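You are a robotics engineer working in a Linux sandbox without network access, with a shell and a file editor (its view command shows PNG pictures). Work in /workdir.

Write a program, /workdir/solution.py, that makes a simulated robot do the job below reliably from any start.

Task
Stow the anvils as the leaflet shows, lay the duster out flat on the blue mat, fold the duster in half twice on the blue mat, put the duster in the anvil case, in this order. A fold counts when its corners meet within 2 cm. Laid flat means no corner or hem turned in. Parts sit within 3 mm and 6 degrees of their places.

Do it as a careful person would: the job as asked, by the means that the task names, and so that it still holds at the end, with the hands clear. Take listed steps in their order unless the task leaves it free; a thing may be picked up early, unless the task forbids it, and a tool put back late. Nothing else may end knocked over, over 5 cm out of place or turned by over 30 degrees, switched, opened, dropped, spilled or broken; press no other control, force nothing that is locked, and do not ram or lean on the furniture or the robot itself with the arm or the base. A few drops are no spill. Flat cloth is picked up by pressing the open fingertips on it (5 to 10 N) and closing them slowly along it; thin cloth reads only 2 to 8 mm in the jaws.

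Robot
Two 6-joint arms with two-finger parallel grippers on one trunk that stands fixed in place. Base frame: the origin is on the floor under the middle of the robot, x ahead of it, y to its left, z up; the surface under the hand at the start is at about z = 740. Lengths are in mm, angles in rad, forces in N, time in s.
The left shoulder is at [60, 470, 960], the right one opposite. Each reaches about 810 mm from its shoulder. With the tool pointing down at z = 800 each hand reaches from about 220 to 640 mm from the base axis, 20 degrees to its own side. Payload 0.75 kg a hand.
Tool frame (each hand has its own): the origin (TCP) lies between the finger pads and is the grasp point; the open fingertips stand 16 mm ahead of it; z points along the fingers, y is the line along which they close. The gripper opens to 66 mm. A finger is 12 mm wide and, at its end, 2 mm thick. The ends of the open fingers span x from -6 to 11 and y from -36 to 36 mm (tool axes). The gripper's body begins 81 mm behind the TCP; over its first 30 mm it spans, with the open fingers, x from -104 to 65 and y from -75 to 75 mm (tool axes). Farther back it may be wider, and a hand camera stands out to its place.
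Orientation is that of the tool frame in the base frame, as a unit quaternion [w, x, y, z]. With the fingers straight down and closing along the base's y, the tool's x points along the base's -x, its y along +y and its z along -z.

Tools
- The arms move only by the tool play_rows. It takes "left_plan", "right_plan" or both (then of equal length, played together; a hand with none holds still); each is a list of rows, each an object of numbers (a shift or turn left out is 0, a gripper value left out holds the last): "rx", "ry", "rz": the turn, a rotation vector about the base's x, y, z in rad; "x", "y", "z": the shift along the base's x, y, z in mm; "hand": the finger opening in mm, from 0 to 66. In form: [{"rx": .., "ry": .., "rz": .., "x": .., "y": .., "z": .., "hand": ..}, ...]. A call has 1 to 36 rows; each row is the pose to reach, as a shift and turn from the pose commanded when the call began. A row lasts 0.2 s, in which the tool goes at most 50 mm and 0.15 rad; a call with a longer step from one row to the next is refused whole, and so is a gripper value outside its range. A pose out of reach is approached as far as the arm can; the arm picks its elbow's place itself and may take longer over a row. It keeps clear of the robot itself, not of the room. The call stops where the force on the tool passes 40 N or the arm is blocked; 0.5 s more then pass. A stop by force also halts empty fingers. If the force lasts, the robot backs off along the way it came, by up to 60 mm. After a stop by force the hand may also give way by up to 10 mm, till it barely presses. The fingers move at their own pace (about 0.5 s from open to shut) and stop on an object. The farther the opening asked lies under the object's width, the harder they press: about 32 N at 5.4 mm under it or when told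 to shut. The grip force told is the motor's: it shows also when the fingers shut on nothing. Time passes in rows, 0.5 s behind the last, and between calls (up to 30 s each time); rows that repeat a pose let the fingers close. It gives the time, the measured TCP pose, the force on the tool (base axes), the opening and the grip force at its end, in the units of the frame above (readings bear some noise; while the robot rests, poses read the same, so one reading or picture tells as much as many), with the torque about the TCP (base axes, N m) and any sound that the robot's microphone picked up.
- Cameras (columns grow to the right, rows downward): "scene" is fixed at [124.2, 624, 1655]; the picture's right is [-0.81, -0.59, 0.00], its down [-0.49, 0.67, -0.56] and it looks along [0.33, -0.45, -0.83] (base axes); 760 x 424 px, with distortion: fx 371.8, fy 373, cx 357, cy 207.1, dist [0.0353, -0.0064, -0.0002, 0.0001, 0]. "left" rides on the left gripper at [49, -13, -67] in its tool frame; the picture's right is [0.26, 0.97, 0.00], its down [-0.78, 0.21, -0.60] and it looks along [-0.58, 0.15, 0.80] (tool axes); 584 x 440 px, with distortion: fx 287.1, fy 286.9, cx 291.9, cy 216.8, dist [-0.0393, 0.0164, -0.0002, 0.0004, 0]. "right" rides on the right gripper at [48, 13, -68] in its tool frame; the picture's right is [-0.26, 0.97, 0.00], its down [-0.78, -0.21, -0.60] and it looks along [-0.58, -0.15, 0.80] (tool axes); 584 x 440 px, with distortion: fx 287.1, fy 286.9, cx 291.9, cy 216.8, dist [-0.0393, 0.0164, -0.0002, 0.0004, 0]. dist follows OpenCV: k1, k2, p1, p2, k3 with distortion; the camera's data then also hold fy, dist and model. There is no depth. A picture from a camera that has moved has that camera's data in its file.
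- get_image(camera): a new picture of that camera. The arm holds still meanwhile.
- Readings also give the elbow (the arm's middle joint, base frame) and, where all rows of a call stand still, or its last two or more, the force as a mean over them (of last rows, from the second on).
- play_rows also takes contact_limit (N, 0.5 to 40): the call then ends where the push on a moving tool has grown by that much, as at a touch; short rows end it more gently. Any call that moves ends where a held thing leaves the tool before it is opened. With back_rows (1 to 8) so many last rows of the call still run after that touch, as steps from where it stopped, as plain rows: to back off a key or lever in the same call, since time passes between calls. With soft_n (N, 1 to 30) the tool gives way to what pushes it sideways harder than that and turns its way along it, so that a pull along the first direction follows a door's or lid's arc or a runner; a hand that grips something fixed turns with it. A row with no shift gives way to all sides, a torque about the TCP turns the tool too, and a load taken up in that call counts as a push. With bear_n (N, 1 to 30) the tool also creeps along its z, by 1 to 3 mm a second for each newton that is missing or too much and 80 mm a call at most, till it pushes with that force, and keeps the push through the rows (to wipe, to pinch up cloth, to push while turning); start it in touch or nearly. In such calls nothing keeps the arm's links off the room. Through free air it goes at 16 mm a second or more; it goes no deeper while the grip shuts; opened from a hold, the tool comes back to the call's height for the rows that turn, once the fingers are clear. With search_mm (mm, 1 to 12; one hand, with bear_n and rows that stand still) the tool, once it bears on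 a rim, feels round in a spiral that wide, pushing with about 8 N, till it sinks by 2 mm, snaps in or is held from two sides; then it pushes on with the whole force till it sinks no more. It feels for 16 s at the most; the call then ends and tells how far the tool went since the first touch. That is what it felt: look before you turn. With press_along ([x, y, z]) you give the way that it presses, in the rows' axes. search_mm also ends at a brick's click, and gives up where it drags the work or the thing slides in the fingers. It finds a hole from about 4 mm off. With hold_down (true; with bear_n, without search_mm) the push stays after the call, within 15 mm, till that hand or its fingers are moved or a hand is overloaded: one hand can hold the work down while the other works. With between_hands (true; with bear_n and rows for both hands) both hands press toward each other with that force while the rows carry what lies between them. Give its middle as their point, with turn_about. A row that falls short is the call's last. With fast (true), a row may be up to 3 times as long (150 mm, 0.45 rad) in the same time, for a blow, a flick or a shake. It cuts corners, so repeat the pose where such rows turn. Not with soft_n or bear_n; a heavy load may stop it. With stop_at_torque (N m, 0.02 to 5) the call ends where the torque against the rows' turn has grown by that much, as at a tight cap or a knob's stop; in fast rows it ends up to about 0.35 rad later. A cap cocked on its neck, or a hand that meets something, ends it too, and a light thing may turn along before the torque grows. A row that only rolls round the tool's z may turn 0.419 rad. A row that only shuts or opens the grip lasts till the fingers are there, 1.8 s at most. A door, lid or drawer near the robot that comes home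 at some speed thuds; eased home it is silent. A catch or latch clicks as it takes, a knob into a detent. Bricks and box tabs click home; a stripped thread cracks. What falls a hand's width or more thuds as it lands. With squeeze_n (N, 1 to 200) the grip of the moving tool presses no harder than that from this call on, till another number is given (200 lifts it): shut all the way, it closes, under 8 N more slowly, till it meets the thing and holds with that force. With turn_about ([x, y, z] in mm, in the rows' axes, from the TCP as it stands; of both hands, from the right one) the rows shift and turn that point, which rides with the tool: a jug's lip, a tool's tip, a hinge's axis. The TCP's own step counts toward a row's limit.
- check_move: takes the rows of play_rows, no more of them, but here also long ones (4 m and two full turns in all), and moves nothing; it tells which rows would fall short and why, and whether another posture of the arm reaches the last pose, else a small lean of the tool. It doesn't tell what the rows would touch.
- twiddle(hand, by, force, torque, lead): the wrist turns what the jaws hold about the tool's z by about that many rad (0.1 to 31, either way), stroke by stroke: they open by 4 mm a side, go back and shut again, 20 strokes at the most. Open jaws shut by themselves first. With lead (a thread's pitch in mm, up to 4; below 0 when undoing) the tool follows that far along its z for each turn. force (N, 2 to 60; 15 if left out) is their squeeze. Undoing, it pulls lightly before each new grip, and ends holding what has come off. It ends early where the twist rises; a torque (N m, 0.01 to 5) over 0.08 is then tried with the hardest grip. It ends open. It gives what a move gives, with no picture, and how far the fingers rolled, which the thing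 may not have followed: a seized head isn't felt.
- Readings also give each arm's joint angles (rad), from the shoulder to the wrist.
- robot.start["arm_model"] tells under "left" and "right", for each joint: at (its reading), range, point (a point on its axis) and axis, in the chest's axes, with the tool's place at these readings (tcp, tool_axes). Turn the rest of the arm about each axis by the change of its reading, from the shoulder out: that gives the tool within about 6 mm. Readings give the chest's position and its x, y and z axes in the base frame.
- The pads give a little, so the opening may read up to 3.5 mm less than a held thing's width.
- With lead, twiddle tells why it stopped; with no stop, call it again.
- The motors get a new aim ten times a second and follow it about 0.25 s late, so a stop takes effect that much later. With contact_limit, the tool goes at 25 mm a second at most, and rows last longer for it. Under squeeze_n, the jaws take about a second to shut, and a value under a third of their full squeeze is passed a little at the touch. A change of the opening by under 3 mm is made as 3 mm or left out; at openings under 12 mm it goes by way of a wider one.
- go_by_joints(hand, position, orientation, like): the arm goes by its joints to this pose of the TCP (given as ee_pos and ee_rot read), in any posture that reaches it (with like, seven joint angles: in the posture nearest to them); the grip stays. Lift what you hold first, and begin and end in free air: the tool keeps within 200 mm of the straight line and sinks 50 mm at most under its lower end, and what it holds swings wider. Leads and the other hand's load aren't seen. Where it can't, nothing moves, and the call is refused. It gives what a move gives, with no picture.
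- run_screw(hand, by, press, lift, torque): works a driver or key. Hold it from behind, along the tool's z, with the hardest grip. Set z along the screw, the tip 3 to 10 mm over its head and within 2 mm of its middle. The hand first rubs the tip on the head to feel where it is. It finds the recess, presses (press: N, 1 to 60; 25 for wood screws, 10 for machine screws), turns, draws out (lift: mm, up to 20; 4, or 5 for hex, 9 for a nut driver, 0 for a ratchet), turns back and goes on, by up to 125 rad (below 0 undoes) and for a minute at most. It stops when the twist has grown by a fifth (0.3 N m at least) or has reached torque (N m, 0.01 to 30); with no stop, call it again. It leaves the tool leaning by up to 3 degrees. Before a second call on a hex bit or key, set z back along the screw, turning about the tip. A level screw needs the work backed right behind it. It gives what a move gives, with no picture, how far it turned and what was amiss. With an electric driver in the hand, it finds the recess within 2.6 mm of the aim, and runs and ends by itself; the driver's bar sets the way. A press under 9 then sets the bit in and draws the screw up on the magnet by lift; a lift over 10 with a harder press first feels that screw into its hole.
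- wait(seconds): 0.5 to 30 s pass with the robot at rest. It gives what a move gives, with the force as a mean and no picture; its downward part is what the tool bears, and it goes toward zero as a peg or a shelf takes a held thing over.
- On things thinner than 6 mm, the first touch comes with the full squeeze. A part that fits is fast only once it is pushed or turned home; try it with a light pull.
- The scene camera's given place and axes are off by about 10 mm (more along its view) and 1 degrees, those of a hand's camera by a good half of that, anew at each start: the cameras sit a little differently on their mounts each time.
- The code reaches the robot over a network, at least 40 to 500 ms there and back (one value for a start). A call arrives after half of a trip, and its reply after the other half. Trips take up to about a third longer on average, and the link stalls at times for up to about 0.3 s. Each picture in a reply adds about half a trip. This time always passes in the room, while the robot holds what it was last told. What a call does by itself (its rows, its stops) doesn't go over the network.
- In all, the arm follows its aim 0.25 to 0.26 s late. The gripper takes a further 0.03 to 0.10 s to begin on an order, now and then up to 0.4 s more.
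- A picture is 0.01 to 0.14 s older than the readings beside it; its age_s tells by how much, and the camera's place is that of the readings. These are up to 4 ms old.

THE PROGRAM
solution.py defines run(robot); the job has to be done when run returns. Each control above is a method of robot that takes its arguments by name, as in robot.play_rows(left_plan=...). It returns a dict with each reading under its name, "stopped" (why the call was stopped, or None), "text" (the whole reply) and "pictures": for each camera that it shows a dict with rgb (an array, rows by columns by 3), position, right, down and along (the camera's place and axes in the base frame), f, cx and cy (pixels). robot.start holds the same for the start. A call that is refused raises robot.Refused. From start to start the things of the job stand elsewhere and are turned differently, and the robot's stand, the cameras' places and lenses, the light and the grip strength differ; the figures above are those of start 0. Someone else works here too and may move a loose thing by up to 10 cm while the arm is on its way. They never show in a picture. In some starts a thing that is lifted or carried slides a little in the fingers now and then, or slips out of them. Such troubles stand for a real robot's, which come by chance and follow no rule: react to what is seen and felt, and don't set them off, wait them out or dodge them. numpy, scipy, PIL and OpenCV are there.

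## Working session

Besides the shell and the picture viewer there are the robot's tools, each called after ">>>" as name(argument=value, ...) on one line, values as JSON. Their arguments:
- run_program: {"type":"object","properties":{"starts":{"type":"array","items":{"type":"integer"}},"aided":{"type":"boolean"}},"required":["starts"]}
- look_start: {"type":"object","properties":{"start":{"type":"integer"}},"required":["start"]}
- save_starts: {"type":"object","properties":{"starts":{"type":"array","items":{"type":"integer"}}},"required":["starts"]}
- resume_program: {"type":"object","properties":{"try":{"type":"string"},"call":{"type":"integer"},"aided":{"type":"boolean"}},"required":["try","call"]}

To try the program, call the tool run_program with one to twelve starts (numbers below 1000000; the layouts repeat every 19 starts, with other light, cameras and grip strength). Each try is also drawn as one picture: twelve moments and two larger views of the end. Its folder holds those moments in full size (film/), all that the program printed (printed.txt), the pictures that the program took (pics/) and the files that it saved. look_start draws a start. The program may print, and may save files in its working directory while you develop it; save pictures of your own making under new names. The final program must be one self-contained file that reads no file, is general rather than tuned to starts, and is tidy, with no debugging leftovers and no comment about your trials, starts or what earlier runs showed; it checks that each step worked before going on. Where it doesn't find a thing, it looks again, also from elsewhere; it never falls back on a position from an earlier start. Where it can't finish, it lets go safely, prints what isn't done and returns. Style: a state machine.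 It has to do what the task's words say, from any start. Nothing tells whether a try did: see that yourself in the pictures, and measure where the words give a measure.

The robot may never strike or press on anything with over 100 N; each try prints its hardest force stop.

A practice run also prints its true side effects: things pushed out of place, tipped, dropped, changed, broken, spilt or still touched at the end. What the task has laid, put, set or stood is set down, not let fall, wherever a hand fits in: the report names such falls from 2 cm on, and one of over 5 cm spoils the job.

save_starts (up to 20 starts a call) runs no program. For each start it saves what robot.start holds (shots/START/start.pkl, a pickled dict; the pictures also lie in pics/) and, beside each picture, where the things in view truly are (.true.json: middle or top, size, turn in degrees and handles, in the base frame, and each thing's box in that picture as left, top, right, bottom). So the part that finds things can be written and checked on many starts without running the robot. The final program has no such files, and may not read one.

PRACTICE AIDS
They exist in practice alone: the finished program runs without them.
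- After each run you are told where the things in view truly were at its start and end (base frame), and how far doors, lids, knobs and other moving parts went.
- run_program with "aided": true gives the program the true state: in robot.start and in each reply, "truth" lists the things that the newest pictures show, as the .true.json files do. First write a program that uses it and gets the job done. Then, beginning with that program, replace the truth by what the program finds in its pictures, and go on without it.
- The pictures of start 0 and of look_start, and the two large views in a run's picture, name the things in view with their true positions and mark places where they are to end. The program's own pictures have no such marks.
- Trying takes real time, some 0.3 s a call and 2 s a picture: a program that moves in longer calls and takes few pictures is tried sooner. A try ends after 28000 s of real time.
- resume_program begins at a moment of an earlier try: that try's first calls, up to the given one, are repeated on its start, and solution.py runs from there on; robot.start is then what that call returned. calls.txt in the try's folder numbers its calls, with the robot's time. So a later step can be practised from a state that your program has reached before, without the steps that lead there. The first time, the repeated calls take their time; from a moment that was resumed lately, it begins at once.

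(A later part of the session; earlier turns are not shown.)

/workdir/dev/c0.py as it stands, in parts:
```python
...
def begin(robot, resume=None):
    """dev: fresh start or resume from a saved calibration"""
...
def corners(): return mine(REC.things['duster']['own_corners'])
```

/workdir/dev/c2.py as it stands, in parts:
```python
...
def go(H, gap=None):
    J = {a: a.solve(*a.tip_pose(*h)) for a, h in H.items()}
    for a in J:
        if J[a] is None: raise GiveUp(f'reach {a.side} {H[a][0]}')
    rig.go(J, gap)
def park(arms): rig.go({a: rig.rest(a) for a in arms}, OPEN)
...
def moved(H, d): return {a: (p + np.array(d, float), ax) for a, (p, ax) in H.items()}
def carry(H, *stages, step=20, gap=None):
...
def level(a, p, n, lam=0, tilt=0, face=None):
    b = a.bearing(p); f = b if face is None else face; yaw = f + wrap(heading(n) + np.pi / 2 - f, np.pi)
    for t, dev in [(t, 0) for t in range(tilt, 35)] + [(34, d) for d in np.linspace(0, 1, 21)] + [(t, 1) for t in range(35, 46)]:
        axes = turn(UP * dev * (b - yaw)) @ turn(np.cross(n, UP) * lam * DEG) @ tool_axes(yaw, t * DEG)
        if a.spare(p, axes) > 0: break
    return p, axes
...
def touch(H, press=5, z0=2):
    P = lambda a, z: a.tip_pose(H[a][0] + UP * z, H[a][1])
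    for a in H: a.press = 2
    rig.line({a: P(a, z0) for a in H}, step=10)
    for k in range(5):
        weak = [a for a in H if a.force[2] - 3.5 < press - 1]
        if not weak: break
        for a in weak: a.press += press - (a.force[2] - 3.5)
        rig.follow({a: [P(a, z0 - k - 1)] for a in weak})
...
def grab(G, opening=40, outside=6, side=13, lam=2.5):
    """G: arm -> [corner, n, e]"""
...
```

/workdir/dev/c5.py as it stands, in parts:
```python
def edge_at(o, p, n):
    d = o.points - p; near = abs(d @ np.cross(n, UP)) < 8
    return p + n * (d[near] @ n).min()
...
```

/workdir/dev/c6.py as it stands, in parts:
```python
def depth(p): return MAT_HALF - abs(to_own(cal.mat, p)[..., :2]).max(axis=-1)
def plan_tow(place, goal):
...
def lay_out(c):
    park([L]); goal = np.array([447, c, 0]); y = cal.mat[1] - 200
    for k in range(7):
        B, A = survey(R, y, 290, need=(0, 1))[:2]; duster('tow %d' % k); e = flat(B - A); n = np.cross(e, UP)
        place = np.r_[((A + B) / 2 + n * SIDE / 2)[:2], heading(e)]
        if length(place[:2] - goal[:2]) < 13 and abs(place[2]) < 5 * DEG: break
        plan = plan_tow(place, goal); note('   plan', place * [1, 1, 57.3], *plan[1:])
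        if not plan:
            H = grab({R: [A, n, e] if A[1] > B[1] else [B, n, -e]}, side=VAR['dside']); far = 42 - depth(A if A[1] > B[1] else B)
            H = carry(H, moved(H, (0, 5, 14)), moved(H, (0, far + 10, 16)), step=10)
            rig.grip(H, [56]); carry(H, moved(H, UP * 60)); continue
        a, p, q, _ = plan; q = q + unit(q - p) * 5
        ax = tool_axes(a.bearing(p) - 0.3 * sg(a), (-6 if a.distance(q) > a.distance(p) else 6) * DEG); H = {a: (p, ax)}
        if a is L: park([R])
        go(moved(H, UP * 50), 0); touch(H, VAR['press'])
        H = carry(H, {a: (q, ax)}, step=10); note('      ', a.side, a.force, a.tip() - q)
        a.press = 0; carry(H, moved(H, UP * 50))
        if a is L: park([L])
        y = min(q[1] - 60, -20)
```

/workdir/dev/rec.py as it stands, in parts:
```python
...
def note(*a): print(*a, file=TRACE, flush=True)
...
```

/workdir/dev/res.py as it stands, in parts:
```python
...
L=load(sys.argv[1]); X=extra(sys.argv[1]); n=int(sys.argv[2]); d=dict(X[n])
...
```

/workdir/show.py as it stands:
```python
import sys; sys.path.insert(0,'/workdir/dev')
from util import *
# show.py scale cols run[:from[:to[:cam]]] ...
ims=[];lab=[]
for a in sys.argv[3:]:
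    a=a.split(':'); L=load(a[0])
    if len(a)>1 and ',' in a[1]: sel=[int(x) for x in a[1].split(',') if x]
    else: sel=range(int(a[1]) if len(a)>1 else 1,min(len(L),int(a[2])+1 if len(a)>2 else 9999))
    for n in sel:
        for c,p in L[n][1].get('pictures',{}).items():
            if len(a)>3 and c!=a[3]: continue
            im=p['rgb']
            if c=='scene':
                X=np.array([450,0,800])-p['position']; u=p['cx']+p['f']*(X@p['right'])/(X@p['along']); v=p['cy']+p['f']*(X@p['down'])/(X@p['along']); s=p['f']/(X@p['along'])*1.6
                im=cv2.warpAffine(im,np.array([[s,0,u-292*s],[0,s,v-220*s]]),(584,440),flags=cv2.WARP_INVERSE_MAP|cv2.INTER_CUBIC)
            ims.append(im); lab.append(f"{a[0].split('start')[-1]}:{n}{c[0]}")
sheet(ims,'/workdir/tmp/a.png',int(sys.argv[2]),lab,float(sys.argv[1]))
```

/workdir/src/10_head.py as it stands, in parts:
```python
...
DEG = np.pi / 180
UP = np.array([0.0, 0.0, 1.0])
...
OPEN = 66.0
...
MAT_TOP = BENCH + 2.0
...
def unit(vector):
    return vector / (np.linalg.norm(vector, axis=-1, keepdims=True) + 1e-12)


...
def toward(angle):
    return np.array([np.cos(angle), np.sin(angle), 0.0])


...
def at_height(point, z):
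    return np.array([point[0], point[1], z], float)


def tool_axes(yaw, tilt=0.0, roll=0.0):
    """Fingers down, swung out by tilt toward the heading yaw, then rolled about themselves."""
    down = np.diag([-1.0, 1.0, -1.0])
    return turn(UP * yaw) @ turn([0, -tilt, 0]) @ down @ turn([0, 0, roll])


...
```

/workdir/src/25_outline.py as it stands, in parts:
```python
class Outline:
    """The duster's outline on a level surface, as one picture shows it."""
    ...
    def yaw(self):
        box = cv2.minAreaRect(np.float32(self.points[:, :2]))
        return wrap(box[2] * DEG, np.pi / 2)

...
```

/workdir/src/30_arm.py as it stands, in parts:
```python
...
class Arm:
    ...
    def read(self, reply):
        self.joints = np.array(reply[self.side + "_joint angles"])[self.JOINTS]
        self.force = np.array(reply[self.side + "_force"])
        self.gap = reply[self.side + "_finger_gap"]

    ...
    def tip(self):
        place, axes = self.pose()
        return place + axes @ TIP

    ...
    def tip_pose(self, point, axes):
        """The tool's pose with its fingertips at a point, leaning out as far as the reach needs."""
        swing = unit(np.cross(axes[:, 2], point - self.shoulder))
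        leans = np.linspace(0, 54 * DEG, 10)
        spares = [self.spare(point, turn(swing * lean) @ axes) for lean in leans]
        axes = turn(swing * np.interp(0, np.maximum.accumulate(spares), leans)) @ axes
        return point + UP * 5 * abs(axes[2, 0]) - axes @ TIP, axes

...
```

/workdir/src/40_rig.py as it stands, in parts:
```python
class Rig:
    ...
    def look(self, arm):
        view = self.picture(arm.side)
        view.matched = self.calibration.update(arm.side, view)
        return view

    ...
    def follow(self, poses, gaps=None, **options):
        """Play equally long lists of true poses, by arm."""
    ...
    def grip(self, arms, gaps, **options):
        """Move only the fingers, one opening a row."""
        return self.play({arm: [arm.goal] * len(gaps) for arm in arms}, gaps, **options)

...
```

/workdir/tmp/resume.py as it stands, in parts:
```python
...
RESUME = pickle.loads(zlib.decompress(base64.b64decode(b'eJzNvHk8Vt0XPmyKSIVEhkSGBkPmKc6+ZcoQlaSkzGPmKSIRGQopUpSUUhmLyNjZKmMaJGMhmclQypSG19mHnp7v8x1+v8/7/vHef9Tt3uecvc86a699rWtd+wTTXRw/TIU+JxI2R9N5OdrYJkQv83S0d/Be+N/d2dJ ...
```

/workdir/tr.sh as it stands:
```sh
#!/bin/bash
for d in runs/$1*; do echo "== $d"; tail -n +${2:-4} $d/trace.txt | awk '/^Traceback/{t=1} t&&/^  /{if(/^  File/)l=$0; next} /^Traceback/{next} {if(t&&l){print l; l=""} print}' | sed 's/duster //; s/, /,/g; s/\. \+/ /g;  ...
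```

View /workdir/tmp/a.png

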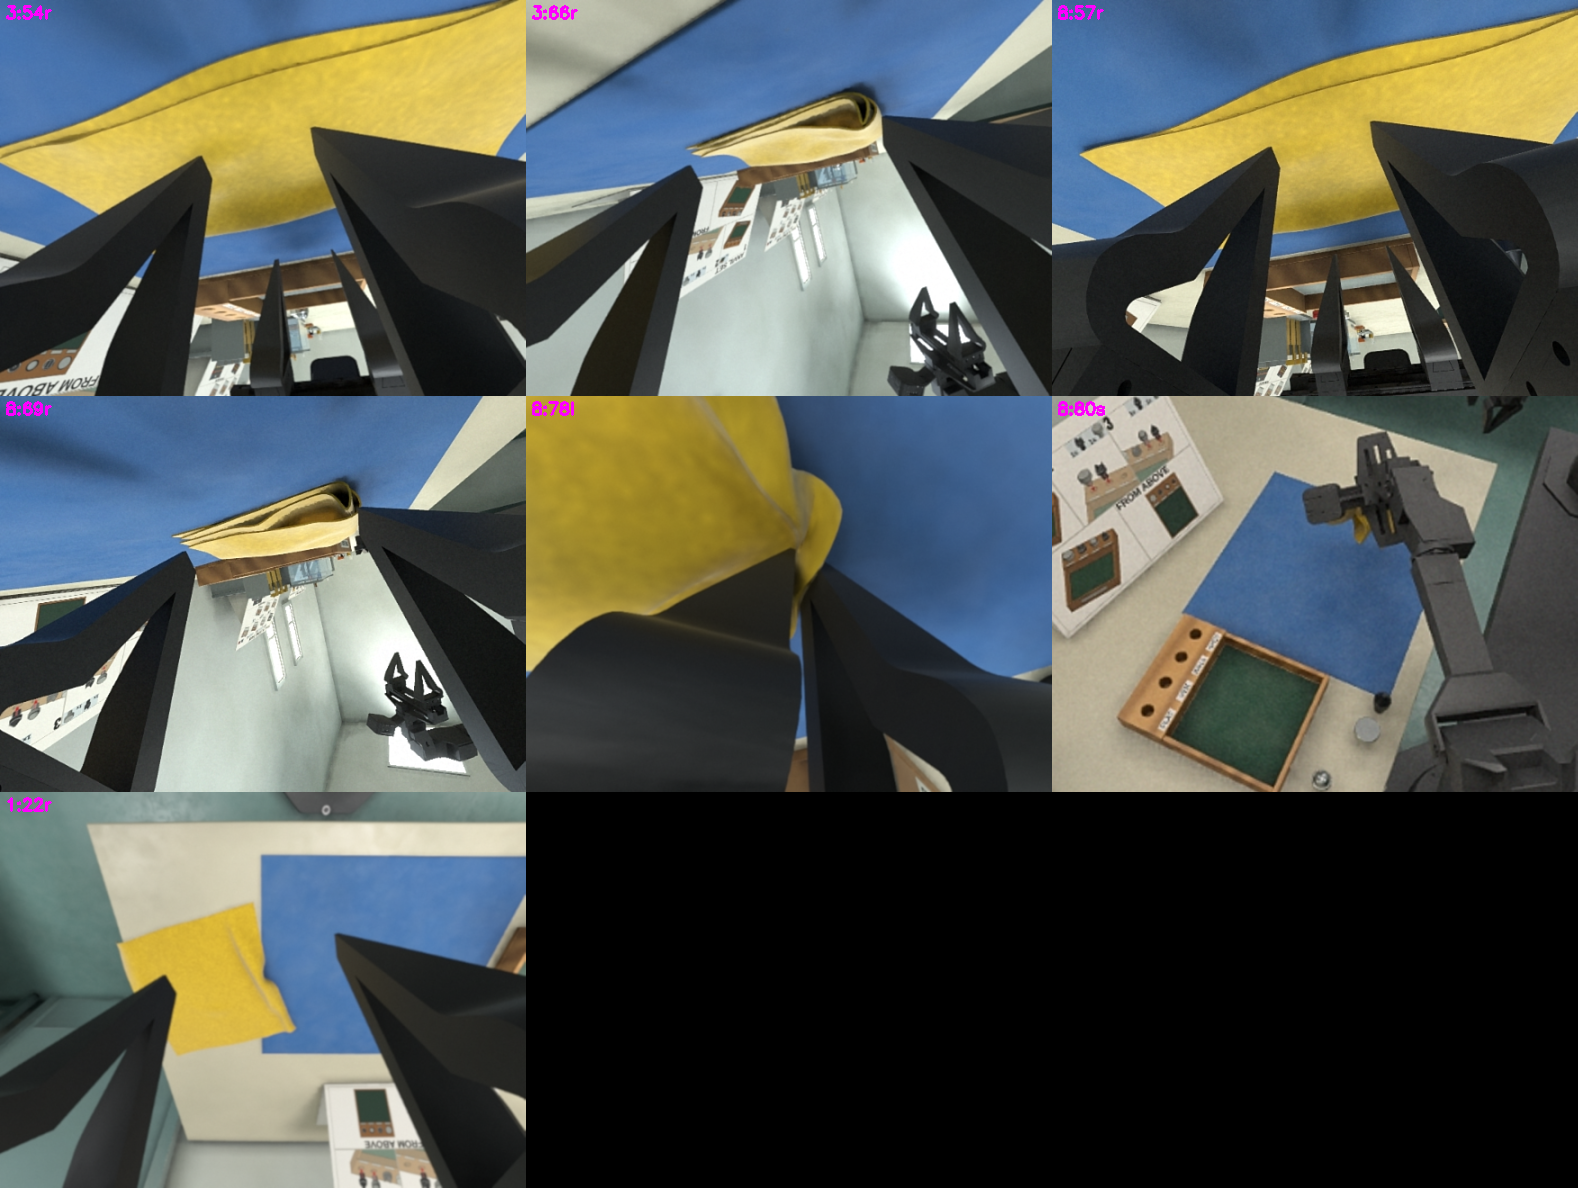

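```bash
cd /workdir; cat > dev/e17.py <<'EOF'
def spread(tag):
    C = corners(); note('   ', tag, *(C - C.mean(0)).round(), 'max %.0f' % cdist(C, C).max(), 'gap', L.gap)
def scoop(a, edge, n, op, out, rise, watch=None):
    lam = np.degrees(rise / op); inner = at_height(edge + n * (op - out), MAT_TOP + rise + 0.5)
    ax = level(a, inner, n, lam, face=-np.pi / 2)[1]; y = ax[:, 1] * np.sign(ax[:, 1] @ n)
    def at(g): return {a: (inner - y * g / 2, ax)}
    go(moved(at(op), UP * 50), op); touch(at(op), 5); note('   touch', a.force, a.tip() - at(op)[a][0])
    if watch: watch()
    for gs in np.array_split(np.linspace(op, 10, 9)[1:], 2):
        rig.follow({a: [a.tip_pose(*at(g)[a]) for g in gs]}, gs)
        if watch: watch()
    rig.follow({a: [a.tip_pose(*at(4)[a])] * 2}, [0, 0]); note('   shut', a.force, a.tip() - at(4)[a][0], a.gap); a.press = 0
    return at(4)
def main(robot):
    global VAR
    begin(robot, RESUME); yc = cal.mat[1]; c = np.sign(yc) * np.clip(abs(yc), 60, 90)
    for op, out, rise in ((50, 3, 5.5), (62, 3, 5.5)):
        park([R]); go({L: (np.array([330, c + 60, 930.]), tool_axes(-0.3))}, OPEN); o = Outline(rig.look(L), MAT_TOP + 10); spread('before')
        n = toward(o.yaw()); e = np.cross(UP, n); mid = (o.points.min(0) + o.points.max(0)) / 2; crease = edge_at(o, mid, n); note(crease, n)
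        go({R: (np.array([crease[0] + 40, crease[1] - 140, 775.]), tool_axes(1.3, 58 * DEG))}, OPEN)
        H = scoop(L, crease, n, op, out, rise, lambda: rig.look(R)); rig.look(R); spread('gripped')
        H0 = H; H = carry(H, moved(H, UP * 70 + n * 30), moved(H, UP * 140 + n * 70)); spread('hanging')
        carry({R: (np.array([crease[0] + 40, crease[1] - 140, 775.]), tool_axes(1.3, 58 * DEG))}, {R: (np.array([crease[0] + 40, crease[1] - 190, 850.]), tool_axes(1.3, 58 * DEG))}); rig.look(R)
        H = carry(H, moved(H0, UP * 110 + n * 120), moved(H0, UP * 85 + n * 95), moved(H0, UP * 45 + n * 50), moved(H0, UP * 15 + n * 15), moved(H0, UP * 4), step=12); spread('down')
        rig.grip(H, [26]); carry(H, moved(H, UP * 70)); spread('released'); rig.look(R)
EOF
python dev/res.py 029_start3 69; ./mk.sh tmp/resume.py dev/setup.py dev/c0.py dev/c2.py dev/c3.py dev/c5.py dev/c6.py dev/c7.py dev/e17.py
```

```text
(no output)
```

>>> resume_program(try="029_start3", call=69, aided=true)

```text
start 3: the program ran to its end; ended at 253 s after 47 calls; force stops 0; side effects: none; picture: runs/030_start3/film.png
truly, at the start (base frame, mm): flat anvil middle [303.0, 350.0, 760.0], turned -96.0 degrees; vee anvil middle [337.0, 555.0, 763.0], turned -157.0 degrees; ball anvil middle [510.0, 568.0, 765.0], turned 74.0 degrees; spot anvil middle [321.0, 433.0, 767.0], turned -15.0 degrees; duster middle [546.0, -207.0, 741.0], its own corners [[472.0, -396.0, 723.0], [729.0, -286.0, 742.0], [618.0, -25.0, 743.0], [361.0, -139.0, 741.0]], 100% lying open; blue mat top [485.0, 75.0, 742.0], turned -90.0 degrees; anvil case top [488.0, 395.0, 748.0], turned -90.0 degrees; anvil case middle [525.0, 395.0, 760.0], turned -90.0 degrees
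truly, at the end (base frame, mm): flat anvil middle [303.0, 350.0, 760.0], turned -96.0 degrees; vee anvil middle [337.0, 555.0, 763.0], turned -157.0 degrees; ball anvil middle [510.0, 568.0, 765.0], turned 74.0 degrees; spot anvil middle [321.0, 433.0, 767.0], turned -15.0 degrees; duster middle [454.0, 48.0, 755.0], its own corners [[525.0, -10.0, 743.0], [503.0, -4.0, 747.0], [527.0, 4.0, 749.0], [516.0, -4.0, 745.0]], 23% lying open; blue mat top [485.0, 75.0, 742.0], turned -90.0 degrees; anvil case top [488.0, 395.0, 748.0], turned -90.0 degrees; anvil case middle [525.0, 395.0, 760.0], turned -90.0 degrees
```

```bash
cd /workdir; ./tr.sh 030 1; python show.py 0.7 4 030_start3:1:99:right
```

```text
== runs/030_start3
 before [3 -3 -3] [2 8 4] [1 -1 1] [-7 -3 -1] max 14 gap 65.8
[342.7 32.5 752 ] [1 0.1 0 ]
 touch [1.7 -2.3 10.4] [-2.6 2.6 -4.1]
 shut [-9.2 10.4 6.5] [-11.6 -3.2 -5.5] 7.7
 gripped [0 -5 -4] [-3 7 4] [6 0 2] [-3 -3 -2] max 14 gap 7.7
 hanging [-18 -2 -14] [24 8 16] [3 1 -2] [-8 -7 -0] max 53 gap 3.5
 down [-0 -9 -4] [-9 7 2] [6 5 3] [4 -4 -2] max 19 gap 3.8
 released [-1 -7 -4] [-7 6 3] [6 5 3] [2 -3 -2] max 16 gap 25.5
 before [-1 -7 -4] [-7 6 3] [6 5 3] [2 -3 -2] max 16 gap 65.8
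[362.5 36.9 752 ] [1 0.1 0 ]
 touch [-4.1 6.8 8.1] [-1.4 2.6 -4.1]
 shut [-9.5 11.6 3.8] [-8.2 -0.8 -5.8] 3.5
 gripped [-2 -7 -5] [-8 9 3] [8 4 5] [3 -5 -3] max 19 gap 3.5
 hanging [-8 -5 -22] [9 5 24] [10 6 -1] [-11 -5 -2] max 50 gap 3.5
 down [7 -8 -3] [-15 1 1] [9 8 4] [-2 -2 -1] max 25 gap 3.5
 released [7 -7 -3] [-15 -0 1] [9 7 3] [-2 -0 -1] max 25 gap 25.5
```

View /workdir/tmp/a.png

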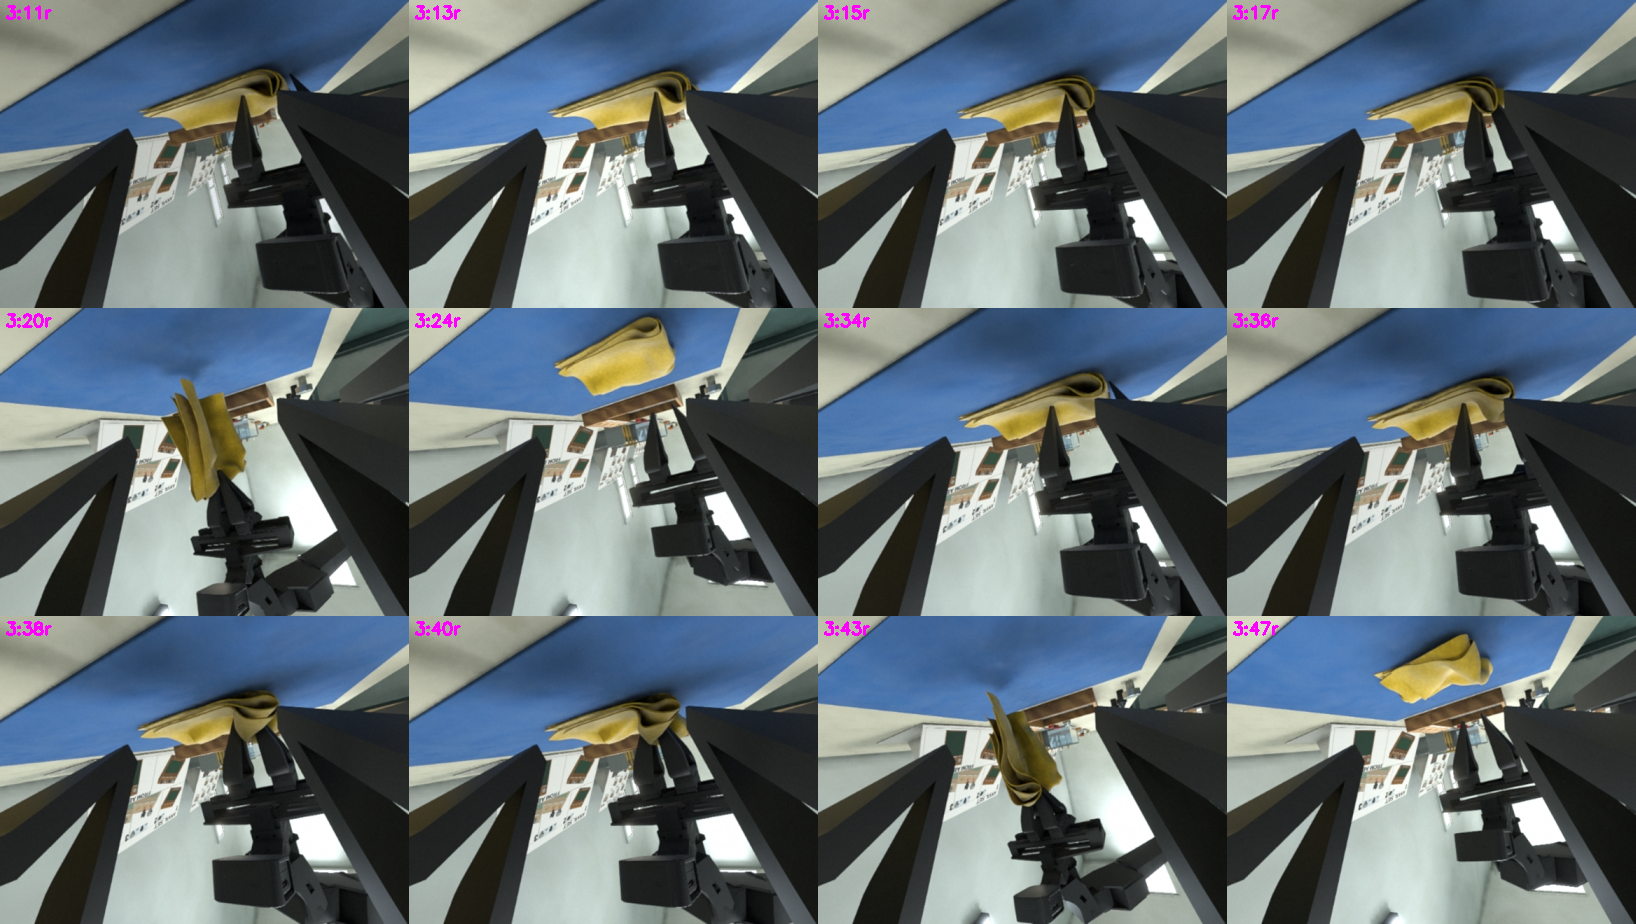

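```bash
cd /workdir; python - <<'EOF'
s=open('dev/c6.py').read()
old=s[s.index("        plan = plan_tow(place, goal); note"):s.index("        a, p, q, _ = plan")]
new='''        lead, tail, w = (A, B, e) if A[1] > B[1] or depth(B) < 16 and B[1] < cal.mat[1] - 180 else (B, A, -e); over = lambda p: p[1] - cal.mat[1] + 200
        want = 23 * DEG + np.sign(w[0]) * place[2]
        if over(lead) < 16:
            H = grab({R: [lead, n, w]}, side=VAR['dside']); far = 50 - over(lead)
            H = carry(H, moved(H, (0, 5, 28)), moved(H, np.array([0, far, 30]) + w * far * np.clip(want / (28 * DEG), 0, 1) * 0.8), step=10); H = carry(H, moved(H, (0, 8, -16)))
            rig.grip(H, [56]); carry(H, moved(H, UP * 60)); continue
        if over(tail) < 2 and want > 5 * DEG:
            ins = np.clip(over(lead) - 12, 8, 16); p = at_height(lead + 12 * w + ins * n, MAT_TOP); plan = R, p, p + unit(np.array([0, 1, 0]) + 0.25 * w) * want / 0.0033, 'swing'
        else: plan = plan_tow(place, goal)
        note('   plan', place * [1, 1, 57.3], *plan[1:])
'''
open('dev/c6.py','w').write(s.replace(old,new).replace('for k in range(7)','for k in range(5)'))
EOF
cat > dev/e18.py <<'EOF'
def main(robot):
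    global VAR
    begin(robot, globals().get('RESUME')); yc = cal.mat[1]; c = np.sign(yc) * np.clip(abs(yc), 60, 90)
    VAR = {'press': 3, 'dside': 36}; note(VAR)
    lay_out(c)
EOF
./mk.sh dev/setup.py dev/c0.py dev/c2.py dev/c3.py dev/c5.py dev/c6.py dev/c7.py dev/e18.py
```

```text
(no output)
```

>>> run_program(starts=[1,2,4,11], aided=true)

```text
start 1: the program ran to its end; ended at 105 s after 52 calls; force stops 0; side effects: none; picture: runs/031_start1/film.png
truly, at the start (base frame, mm): flat anvil middle [389.0, 484.0, 760.0], turned -168.0 degrees; vee anvil middle [293.0, 381.0, 763.0], turned -87.0 degrees; ball anvil middle [297.0, 320.0, 765.0], turned -93.0 degrees; spot anvil middle [302.0, 257.0, 767.0], turned 33.0 degrees; duster middle [490.0, -375.0, 734.0], its own corners [[356.0, -469.0, 668.0], [636.0, -471.0, 688.0], [619.0, -232.0, 741.0], [338.0, -255.0, 741.0]], 86% lying open; blue mat top [485.0, -25.0, 742.0], turned -90.0 degrees; anvil case top [488.0, 295.0, 748.0], turned -90.0 degrees; anvil case middle [525.0, 295.0, 760.0], turned -90.0 degrees; brass test panel middle [697.0, 630.0, 810.0], turned -90.0 degrees; red terminal nut middle [620.0, 645.0, 751.0], turned 90.0 degrees
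truly, at the end (base frame, mm): flat anvil middle [389.0, 484.0, 760.0], turned -168.0 degrees; vee anvil middle [293.0, 381.0, 763.0], turned -87.0 degrees; ball anvil middle [297.0, 320.0, 765.0], turned -93.0 degrees; spot anvil middle [302.0, 257.0, 767.0], turned 33.0 degrees; duster middle [414.0, -40.0, 745.0], its own corners [[253.0, -153.0, 741.0], [532.0, -196.0, 744.0], [557.0, 86.0, 743.0], [336.0, 28.0, 752.0]], 90% lying open; blue mat top [485.0, -25.0, 742.0], turned -90.0 degrees; anvil case top [488.0, 295.0, 748.0], turned -90.0 degrees; anvil case middle [525.0, 295.0, 760.0], turned -90.0 degrees

start 2: the program ran to its end; ended at 80 s after 33 calls; force stops 0; side effects: none; picture: runs/031_start2/film.png
truly, at the start (base frame, mm): flat anvil middle [375.0, 476.0, 760.0], turned 47.0 degrees; vee anvil middle [310.0, 388.0, 763.0], turned 111.0 degrees; ball anvil middle [336.0, 327.0, 765.0], turned -102.0 degrees; spot anvil middle [309.0, 252.0, 767.0], turned 49.0 degrees; duster middle [557.0, -354.0, 739.0], its own corners [[395.0, -478.0, 727.0], [673.0, -474.0, 687.0], [713.0, -237.0, 741.0], [434.0, -202.0, 743.0]], 98% lying open; blue mat top [485.0, -25.0, 742.0], turned -90.0 degrees; anvil case top [488.0, 295.0, 748.0], turned -90.0 degrees; anvil case middle [525.0, 295.0, 760.0], turned -90.0 degrees
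truly, at the end (base frame, mm): flat anvil middle [375.0, 476.0, 760.0], turned 47.0 degrees; vee anvil middle [310.0, 388.0, 763.0], turned 111.0 degrees; ball anvil middle [336.0, 327.0, 765.0], turned -102.0 degrees; spot anvil middle [309.0, 252.0, 767.0], turned 49.0 degrees; duster middle [458.0, -60.0, 743.0], its own corners [[315.0, -205.0, 743.0], [589.0, -209.0, 744.0], [599.0, 74.0, 743.0], [319.0, 78.0, 743.0]], 100% lying open; blue mat top [485.0, -25.0, 742.0], turned -90.0 degrees; anvil case top [488.0, 295.0, 748.0], turned -90.0 degrees; anvil case middle [525.0, 295.0, 760.0], turned -90.0 degrees

start 4: the program ran to its end; ended at 68 s after 33 calls; force stops 0; side effects: none; picture: runs/031_start4/film.png
truly, at the start (base frame, mm): flat anvil middle [436.0, 460.0, 760.0], turned 37.0 degrees; vee anvil middle [289.0, 445.0, 763.0], turned -110.0 degrees; ball anvil middle [347.0, 379.0, 765.0], turned 53.0 degrees; spot anvil middle [327.0, 255.0, 767.0], turned 136.0 degrees; duster middle [493.0, -366.0, 736.0], its own corners [[322.0, -475.0, 722.0], [598.0, -470.0, 666.0], [658.0, -262.0, 741.0], [381.0, -207.0, 744.0]], 92% lying open; blue mat top [485.0, -25.0, 742.0], turned -90.0 degrees; anvil case top [488.0, 295.0, 748.0], turned -90.0 degrees; anvil case middle [525.0, 295.0, 760.0], turned -90.0 degrees
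truly, at the end (base frame, mm): flat anvil middle [436.0, 460.0, 760.0], turned 37.0 degrees; vee anvil middle [289.0, 445.0, 763.0], turned -110.0 degrees; ball anvil middle [347.0, 379.0, 765.0], turned 53.0 degrees; spot anvil middle [327.0, 255.0, 767.0], turned 136.0 degrees; duster middle [454.0, -57.0, 743.0], its own corners [[314.0, -206.0, 743.0], [588.0, -203.0, 744.0], [593.0, 80.0, 743.0], [312.0, 77.0, 743.0]], 100% lying open; blue mat top [485.0, -25.0, 742.0], turned -90.0 degrees; anvil case top [488.0, 295.0, 748.0], turned -90.0 degrees; anvil case middle [525.0, 295.0, 760.0], turned -90.0 degrees

start 11: the program ran to its end; ended at 77 s after 35 calls; force stops 0; side effects: none; picture: runs/031_start11/film.png
truly, at the start (base frame, mm): flat anvil middle [415.0, 562.0, 760.0], turned 56.0 degrees; vee anvil middle [343.0, 468.0, 763.0], turned -107.0 degrees; ball anvil middle [346.0, 268.0, 765.0], turned 86.0 degrees; spot anvil middle [280.0, 283.0, 767.0], turned 21.0 degrees; duster middle [440.0, -310.0, 738.0], its own corners [[270.0, -426.0, 729.0], [547.0, -422.0, 675.0], [602.0, -202.0, 741.0], [325.0, -152.0, 743.0]], 96% lying open; blue mat top [485.0, 25.0, 742.0], turned -90.0 degrees; anvil case top [488.0, 345.0, 748.0], turned -90.0 degrees; anvil case middle [525.0, 345.0, 760.0], turned -90.0 degrees; brass test panel middle [697.0, 680.0, 810.0], turned -90.0 degrees; red terminal nut middle [620.0, 695.0, 751.0], turned 90.0 degrees; end cap middle [560.0, 730.0, 749.0], turned 90.0 degrees
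truly, at the end (base frame, mm): vee anvil middle [343.0, 468.0, 763.0], turned -107.0 degrees; ball anvil middle [346.0, 268.0, 765.0], turned 86.0 degrees; spot anvil middle [280.0, 283.0, 767.0], turned 21.0 degrees; duster middle [446.0, 56.0, 743.0], its own corners [[300.0, -85.0, 743.0], [559.0, -99.0, 744.0], [594.0, 183.0, 743.0], [313.0, 198.0, 743.0]], 100% lying open; blue mat top [485.0, 25.0, 742.0], turned -90.0 degrees; anvil case top [488.0, 345.0, 748.0], turned -90.0 degrees; anvil case middle [525.0, 345.0, 760.0], turned -90.0 degrees
```

```bash
cd /workdir; ./tr.sh 031 5; python top.py 460 0.7 5 031:tow_0,tow_1,tow_2,tow_3,-1
```

```text
== runs/031_start1
[13] tow 0 [[355,-473,668],[635,-476,688],[619,-237,741],[338,-259,741]] 745.0 0.86 gaps 66.1 66.1
 pinch right tilt 2 z 1.2 f 11.0 slid 2 f 11.0 GAP 2.3
[24] tow 1 [[287,-385,741],[540,-495,708],[664,-255,741],[418,-144,743]] 760.0 1.0 gaps 66.1 65.4
 plan [481.9 -330.2 -24.4] [525.2 -220.8 742 ] [474.7 -53.2 742 ] (0,24,-6,-4)
 right [7.4 8.8 -0.9] [-2.2 5.3 2.5]
[30] tow 2 [[321,-312,741],[601,-348,742],[634,-66,743],[368,-98,743]] 767.0 0.95 gaps 66.1 65.7
 plan [511.1 -218.1 4 ] [457.3 -104 742 ] [399.9 61.3 742 ] (0,24,-46,1)
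 left [8 -10.1 -3.5] [-0.8 -3.2 2.8]
[38] tow 3 [[256,-152,741],[529,-215,744],[586,63,743],[350,17,755]] 759.0 0.88 gaps 66.1 65.7
 plan [471.7 -70.7 -4.8] [360.9 13.4 742 ] [325.9 14.5 742 ] (1,24,74,0)
 left [7.6 -10.7 -2.3] [7.2 2 2.9]
[46] tow 4 [[255,-154,741],[530,-214,744],[577,66,743],[342,20,747]] 762.0 0.9 gaps 66.1 65.7
 plan [463.8 -75.4 -0.6] [347.6 40.5 742 ] [327.8 55.8 742 ] (1,24,114,0)
 left [7.1 -10.5 -2.5] [2.1 -1.3 2.8]
== runs/031_start11
[13] tow 0 [[272,-424,729],[549,-418,675],[602,-198,741],[325,-150,743]] 744.0 0.96 gaps 65.9 65.9
 plan [439.1 -313 -9.5] [335.4 -161.4 742 ] [353.1 -92.5 742 ] swing
 right [-7.6 -15.9 10.4] [8.5 -7.4 3.6]
[19] tow 1 [[230,-334,741],[486,-436,707],[609,-196,741],[353,-79,743]] 744.0 1.0 gaps 65.9 65.9
 plan [421.1 -266.3 -24.9] [430 -123.3 742 ] [394.7 194.8 742 ] (0,8,-52,-17)
 left [7.6 -7.5 -3 ] [-1.8 -6.6 2 ]
[27] tow 2 [[222,-192,740],[480,-299,742],[593,-39,743],[333,68,743]] 744.0 1.0 gaps 65.9 65.9
 plan [408.7 -117.1 -22.8] [480.7 -19.9 742 ] [475.6 180 742 ] (0,24,29,0)
 left [9.5 -8 -1.7] [-2.4 -7.7 3.7]
[35] tow 3 [[300,-82,743],[559,-94,744],[592,188,743],[311,201,743]] 760.0 1.0 gaps 65.9 65.9
== runs/031_start2
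[13] tow 0 [[390,-477,727],[668,-472,687],[707,-234,741],[428,-201,743]] 744.0 0.98 gaps 66.1 66.1
 plan [550.2 -360.1 -6.9] [439.2 -213.1 742 ] [460.3 -130.6 742 ] swing
 right [-10.1 -11.2 6.5] [7.8 -8.2 3.4]
[19] tow 1 [[338,-373,741],[593,-490,727],[716,-237,741],[461,-118,743]] 744.0 1.0 gaps 66.1 65.8
 plan [527.9 -306.2 -25.2] [526.1 -175.5 742 ] [430.2 -11.5 742 ] (0,24,-57,-8)
 right [9.8 8.9 6.1] [7.6 -5 2.5]
[25] tow 2 [[319,-261,741],[593,-301,742],[639,-21,743],[361,19,743]] 744.0 1.0 gaps 66.1 65.5
 plan [478.6 -141.8 -8.7] [462.5 -20.5 742 ] [411.3 59.6 742 ] (0,24,-34,0)
 left [9.7 -12 -2.8] [0.2 -2.9 2.4]
[33] tow 3 [[309,-205,743],[583,-207,744],[591,76,743],[311,78,743]] 744.0 1.0 gaps 65.5 65.5
== runs/031_start4
[13] tow 0 [[313,-478,722],[590,-475,666],[651,-267,741],[374,-210,744]] 744.0 0.92 gaps 66.0 66.0
 plan [483.3 -378.2 -11.6] [384.9 -221.9 742 ] [400.1 -163.2 742 ] swing
 right [-8.2 -12.6 10.5] [8.4 -9.9 4.1]
[19] tow 1 [[279,-408,741],[537,-485,691],[655,-263,741],[398,-150,743]] 744.0 1.0 gaps 66.0 66.0
 plan [469.7 -336.7 -24.1] [496.8 -220.1 742 ] [446.1 -26.7 742 ] (0,24,-23,-7)
 right [-8.9 -11.8 1.7] [1.4 -1.7 3.8]
[25] tow 2 [[306,-280,741],[579,-315,742],[621,-34,743],[342,1,743]] 744.0 1.0 gaps 66.0 66.0
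 plan [463.2 -157.1 -7.6] [467.3 -39.1 742 ] [434.5 60.6 742 ] (0,24,-11,0)
 left [10.8 -13 -2.4] [-1.9 -3.1 3 ]
[33] tow 3 [[307,-209,743],[581,-208,744],[588,75,743],[307,74,743]] 744.0 1.0 gaps 66.0 66.0
```

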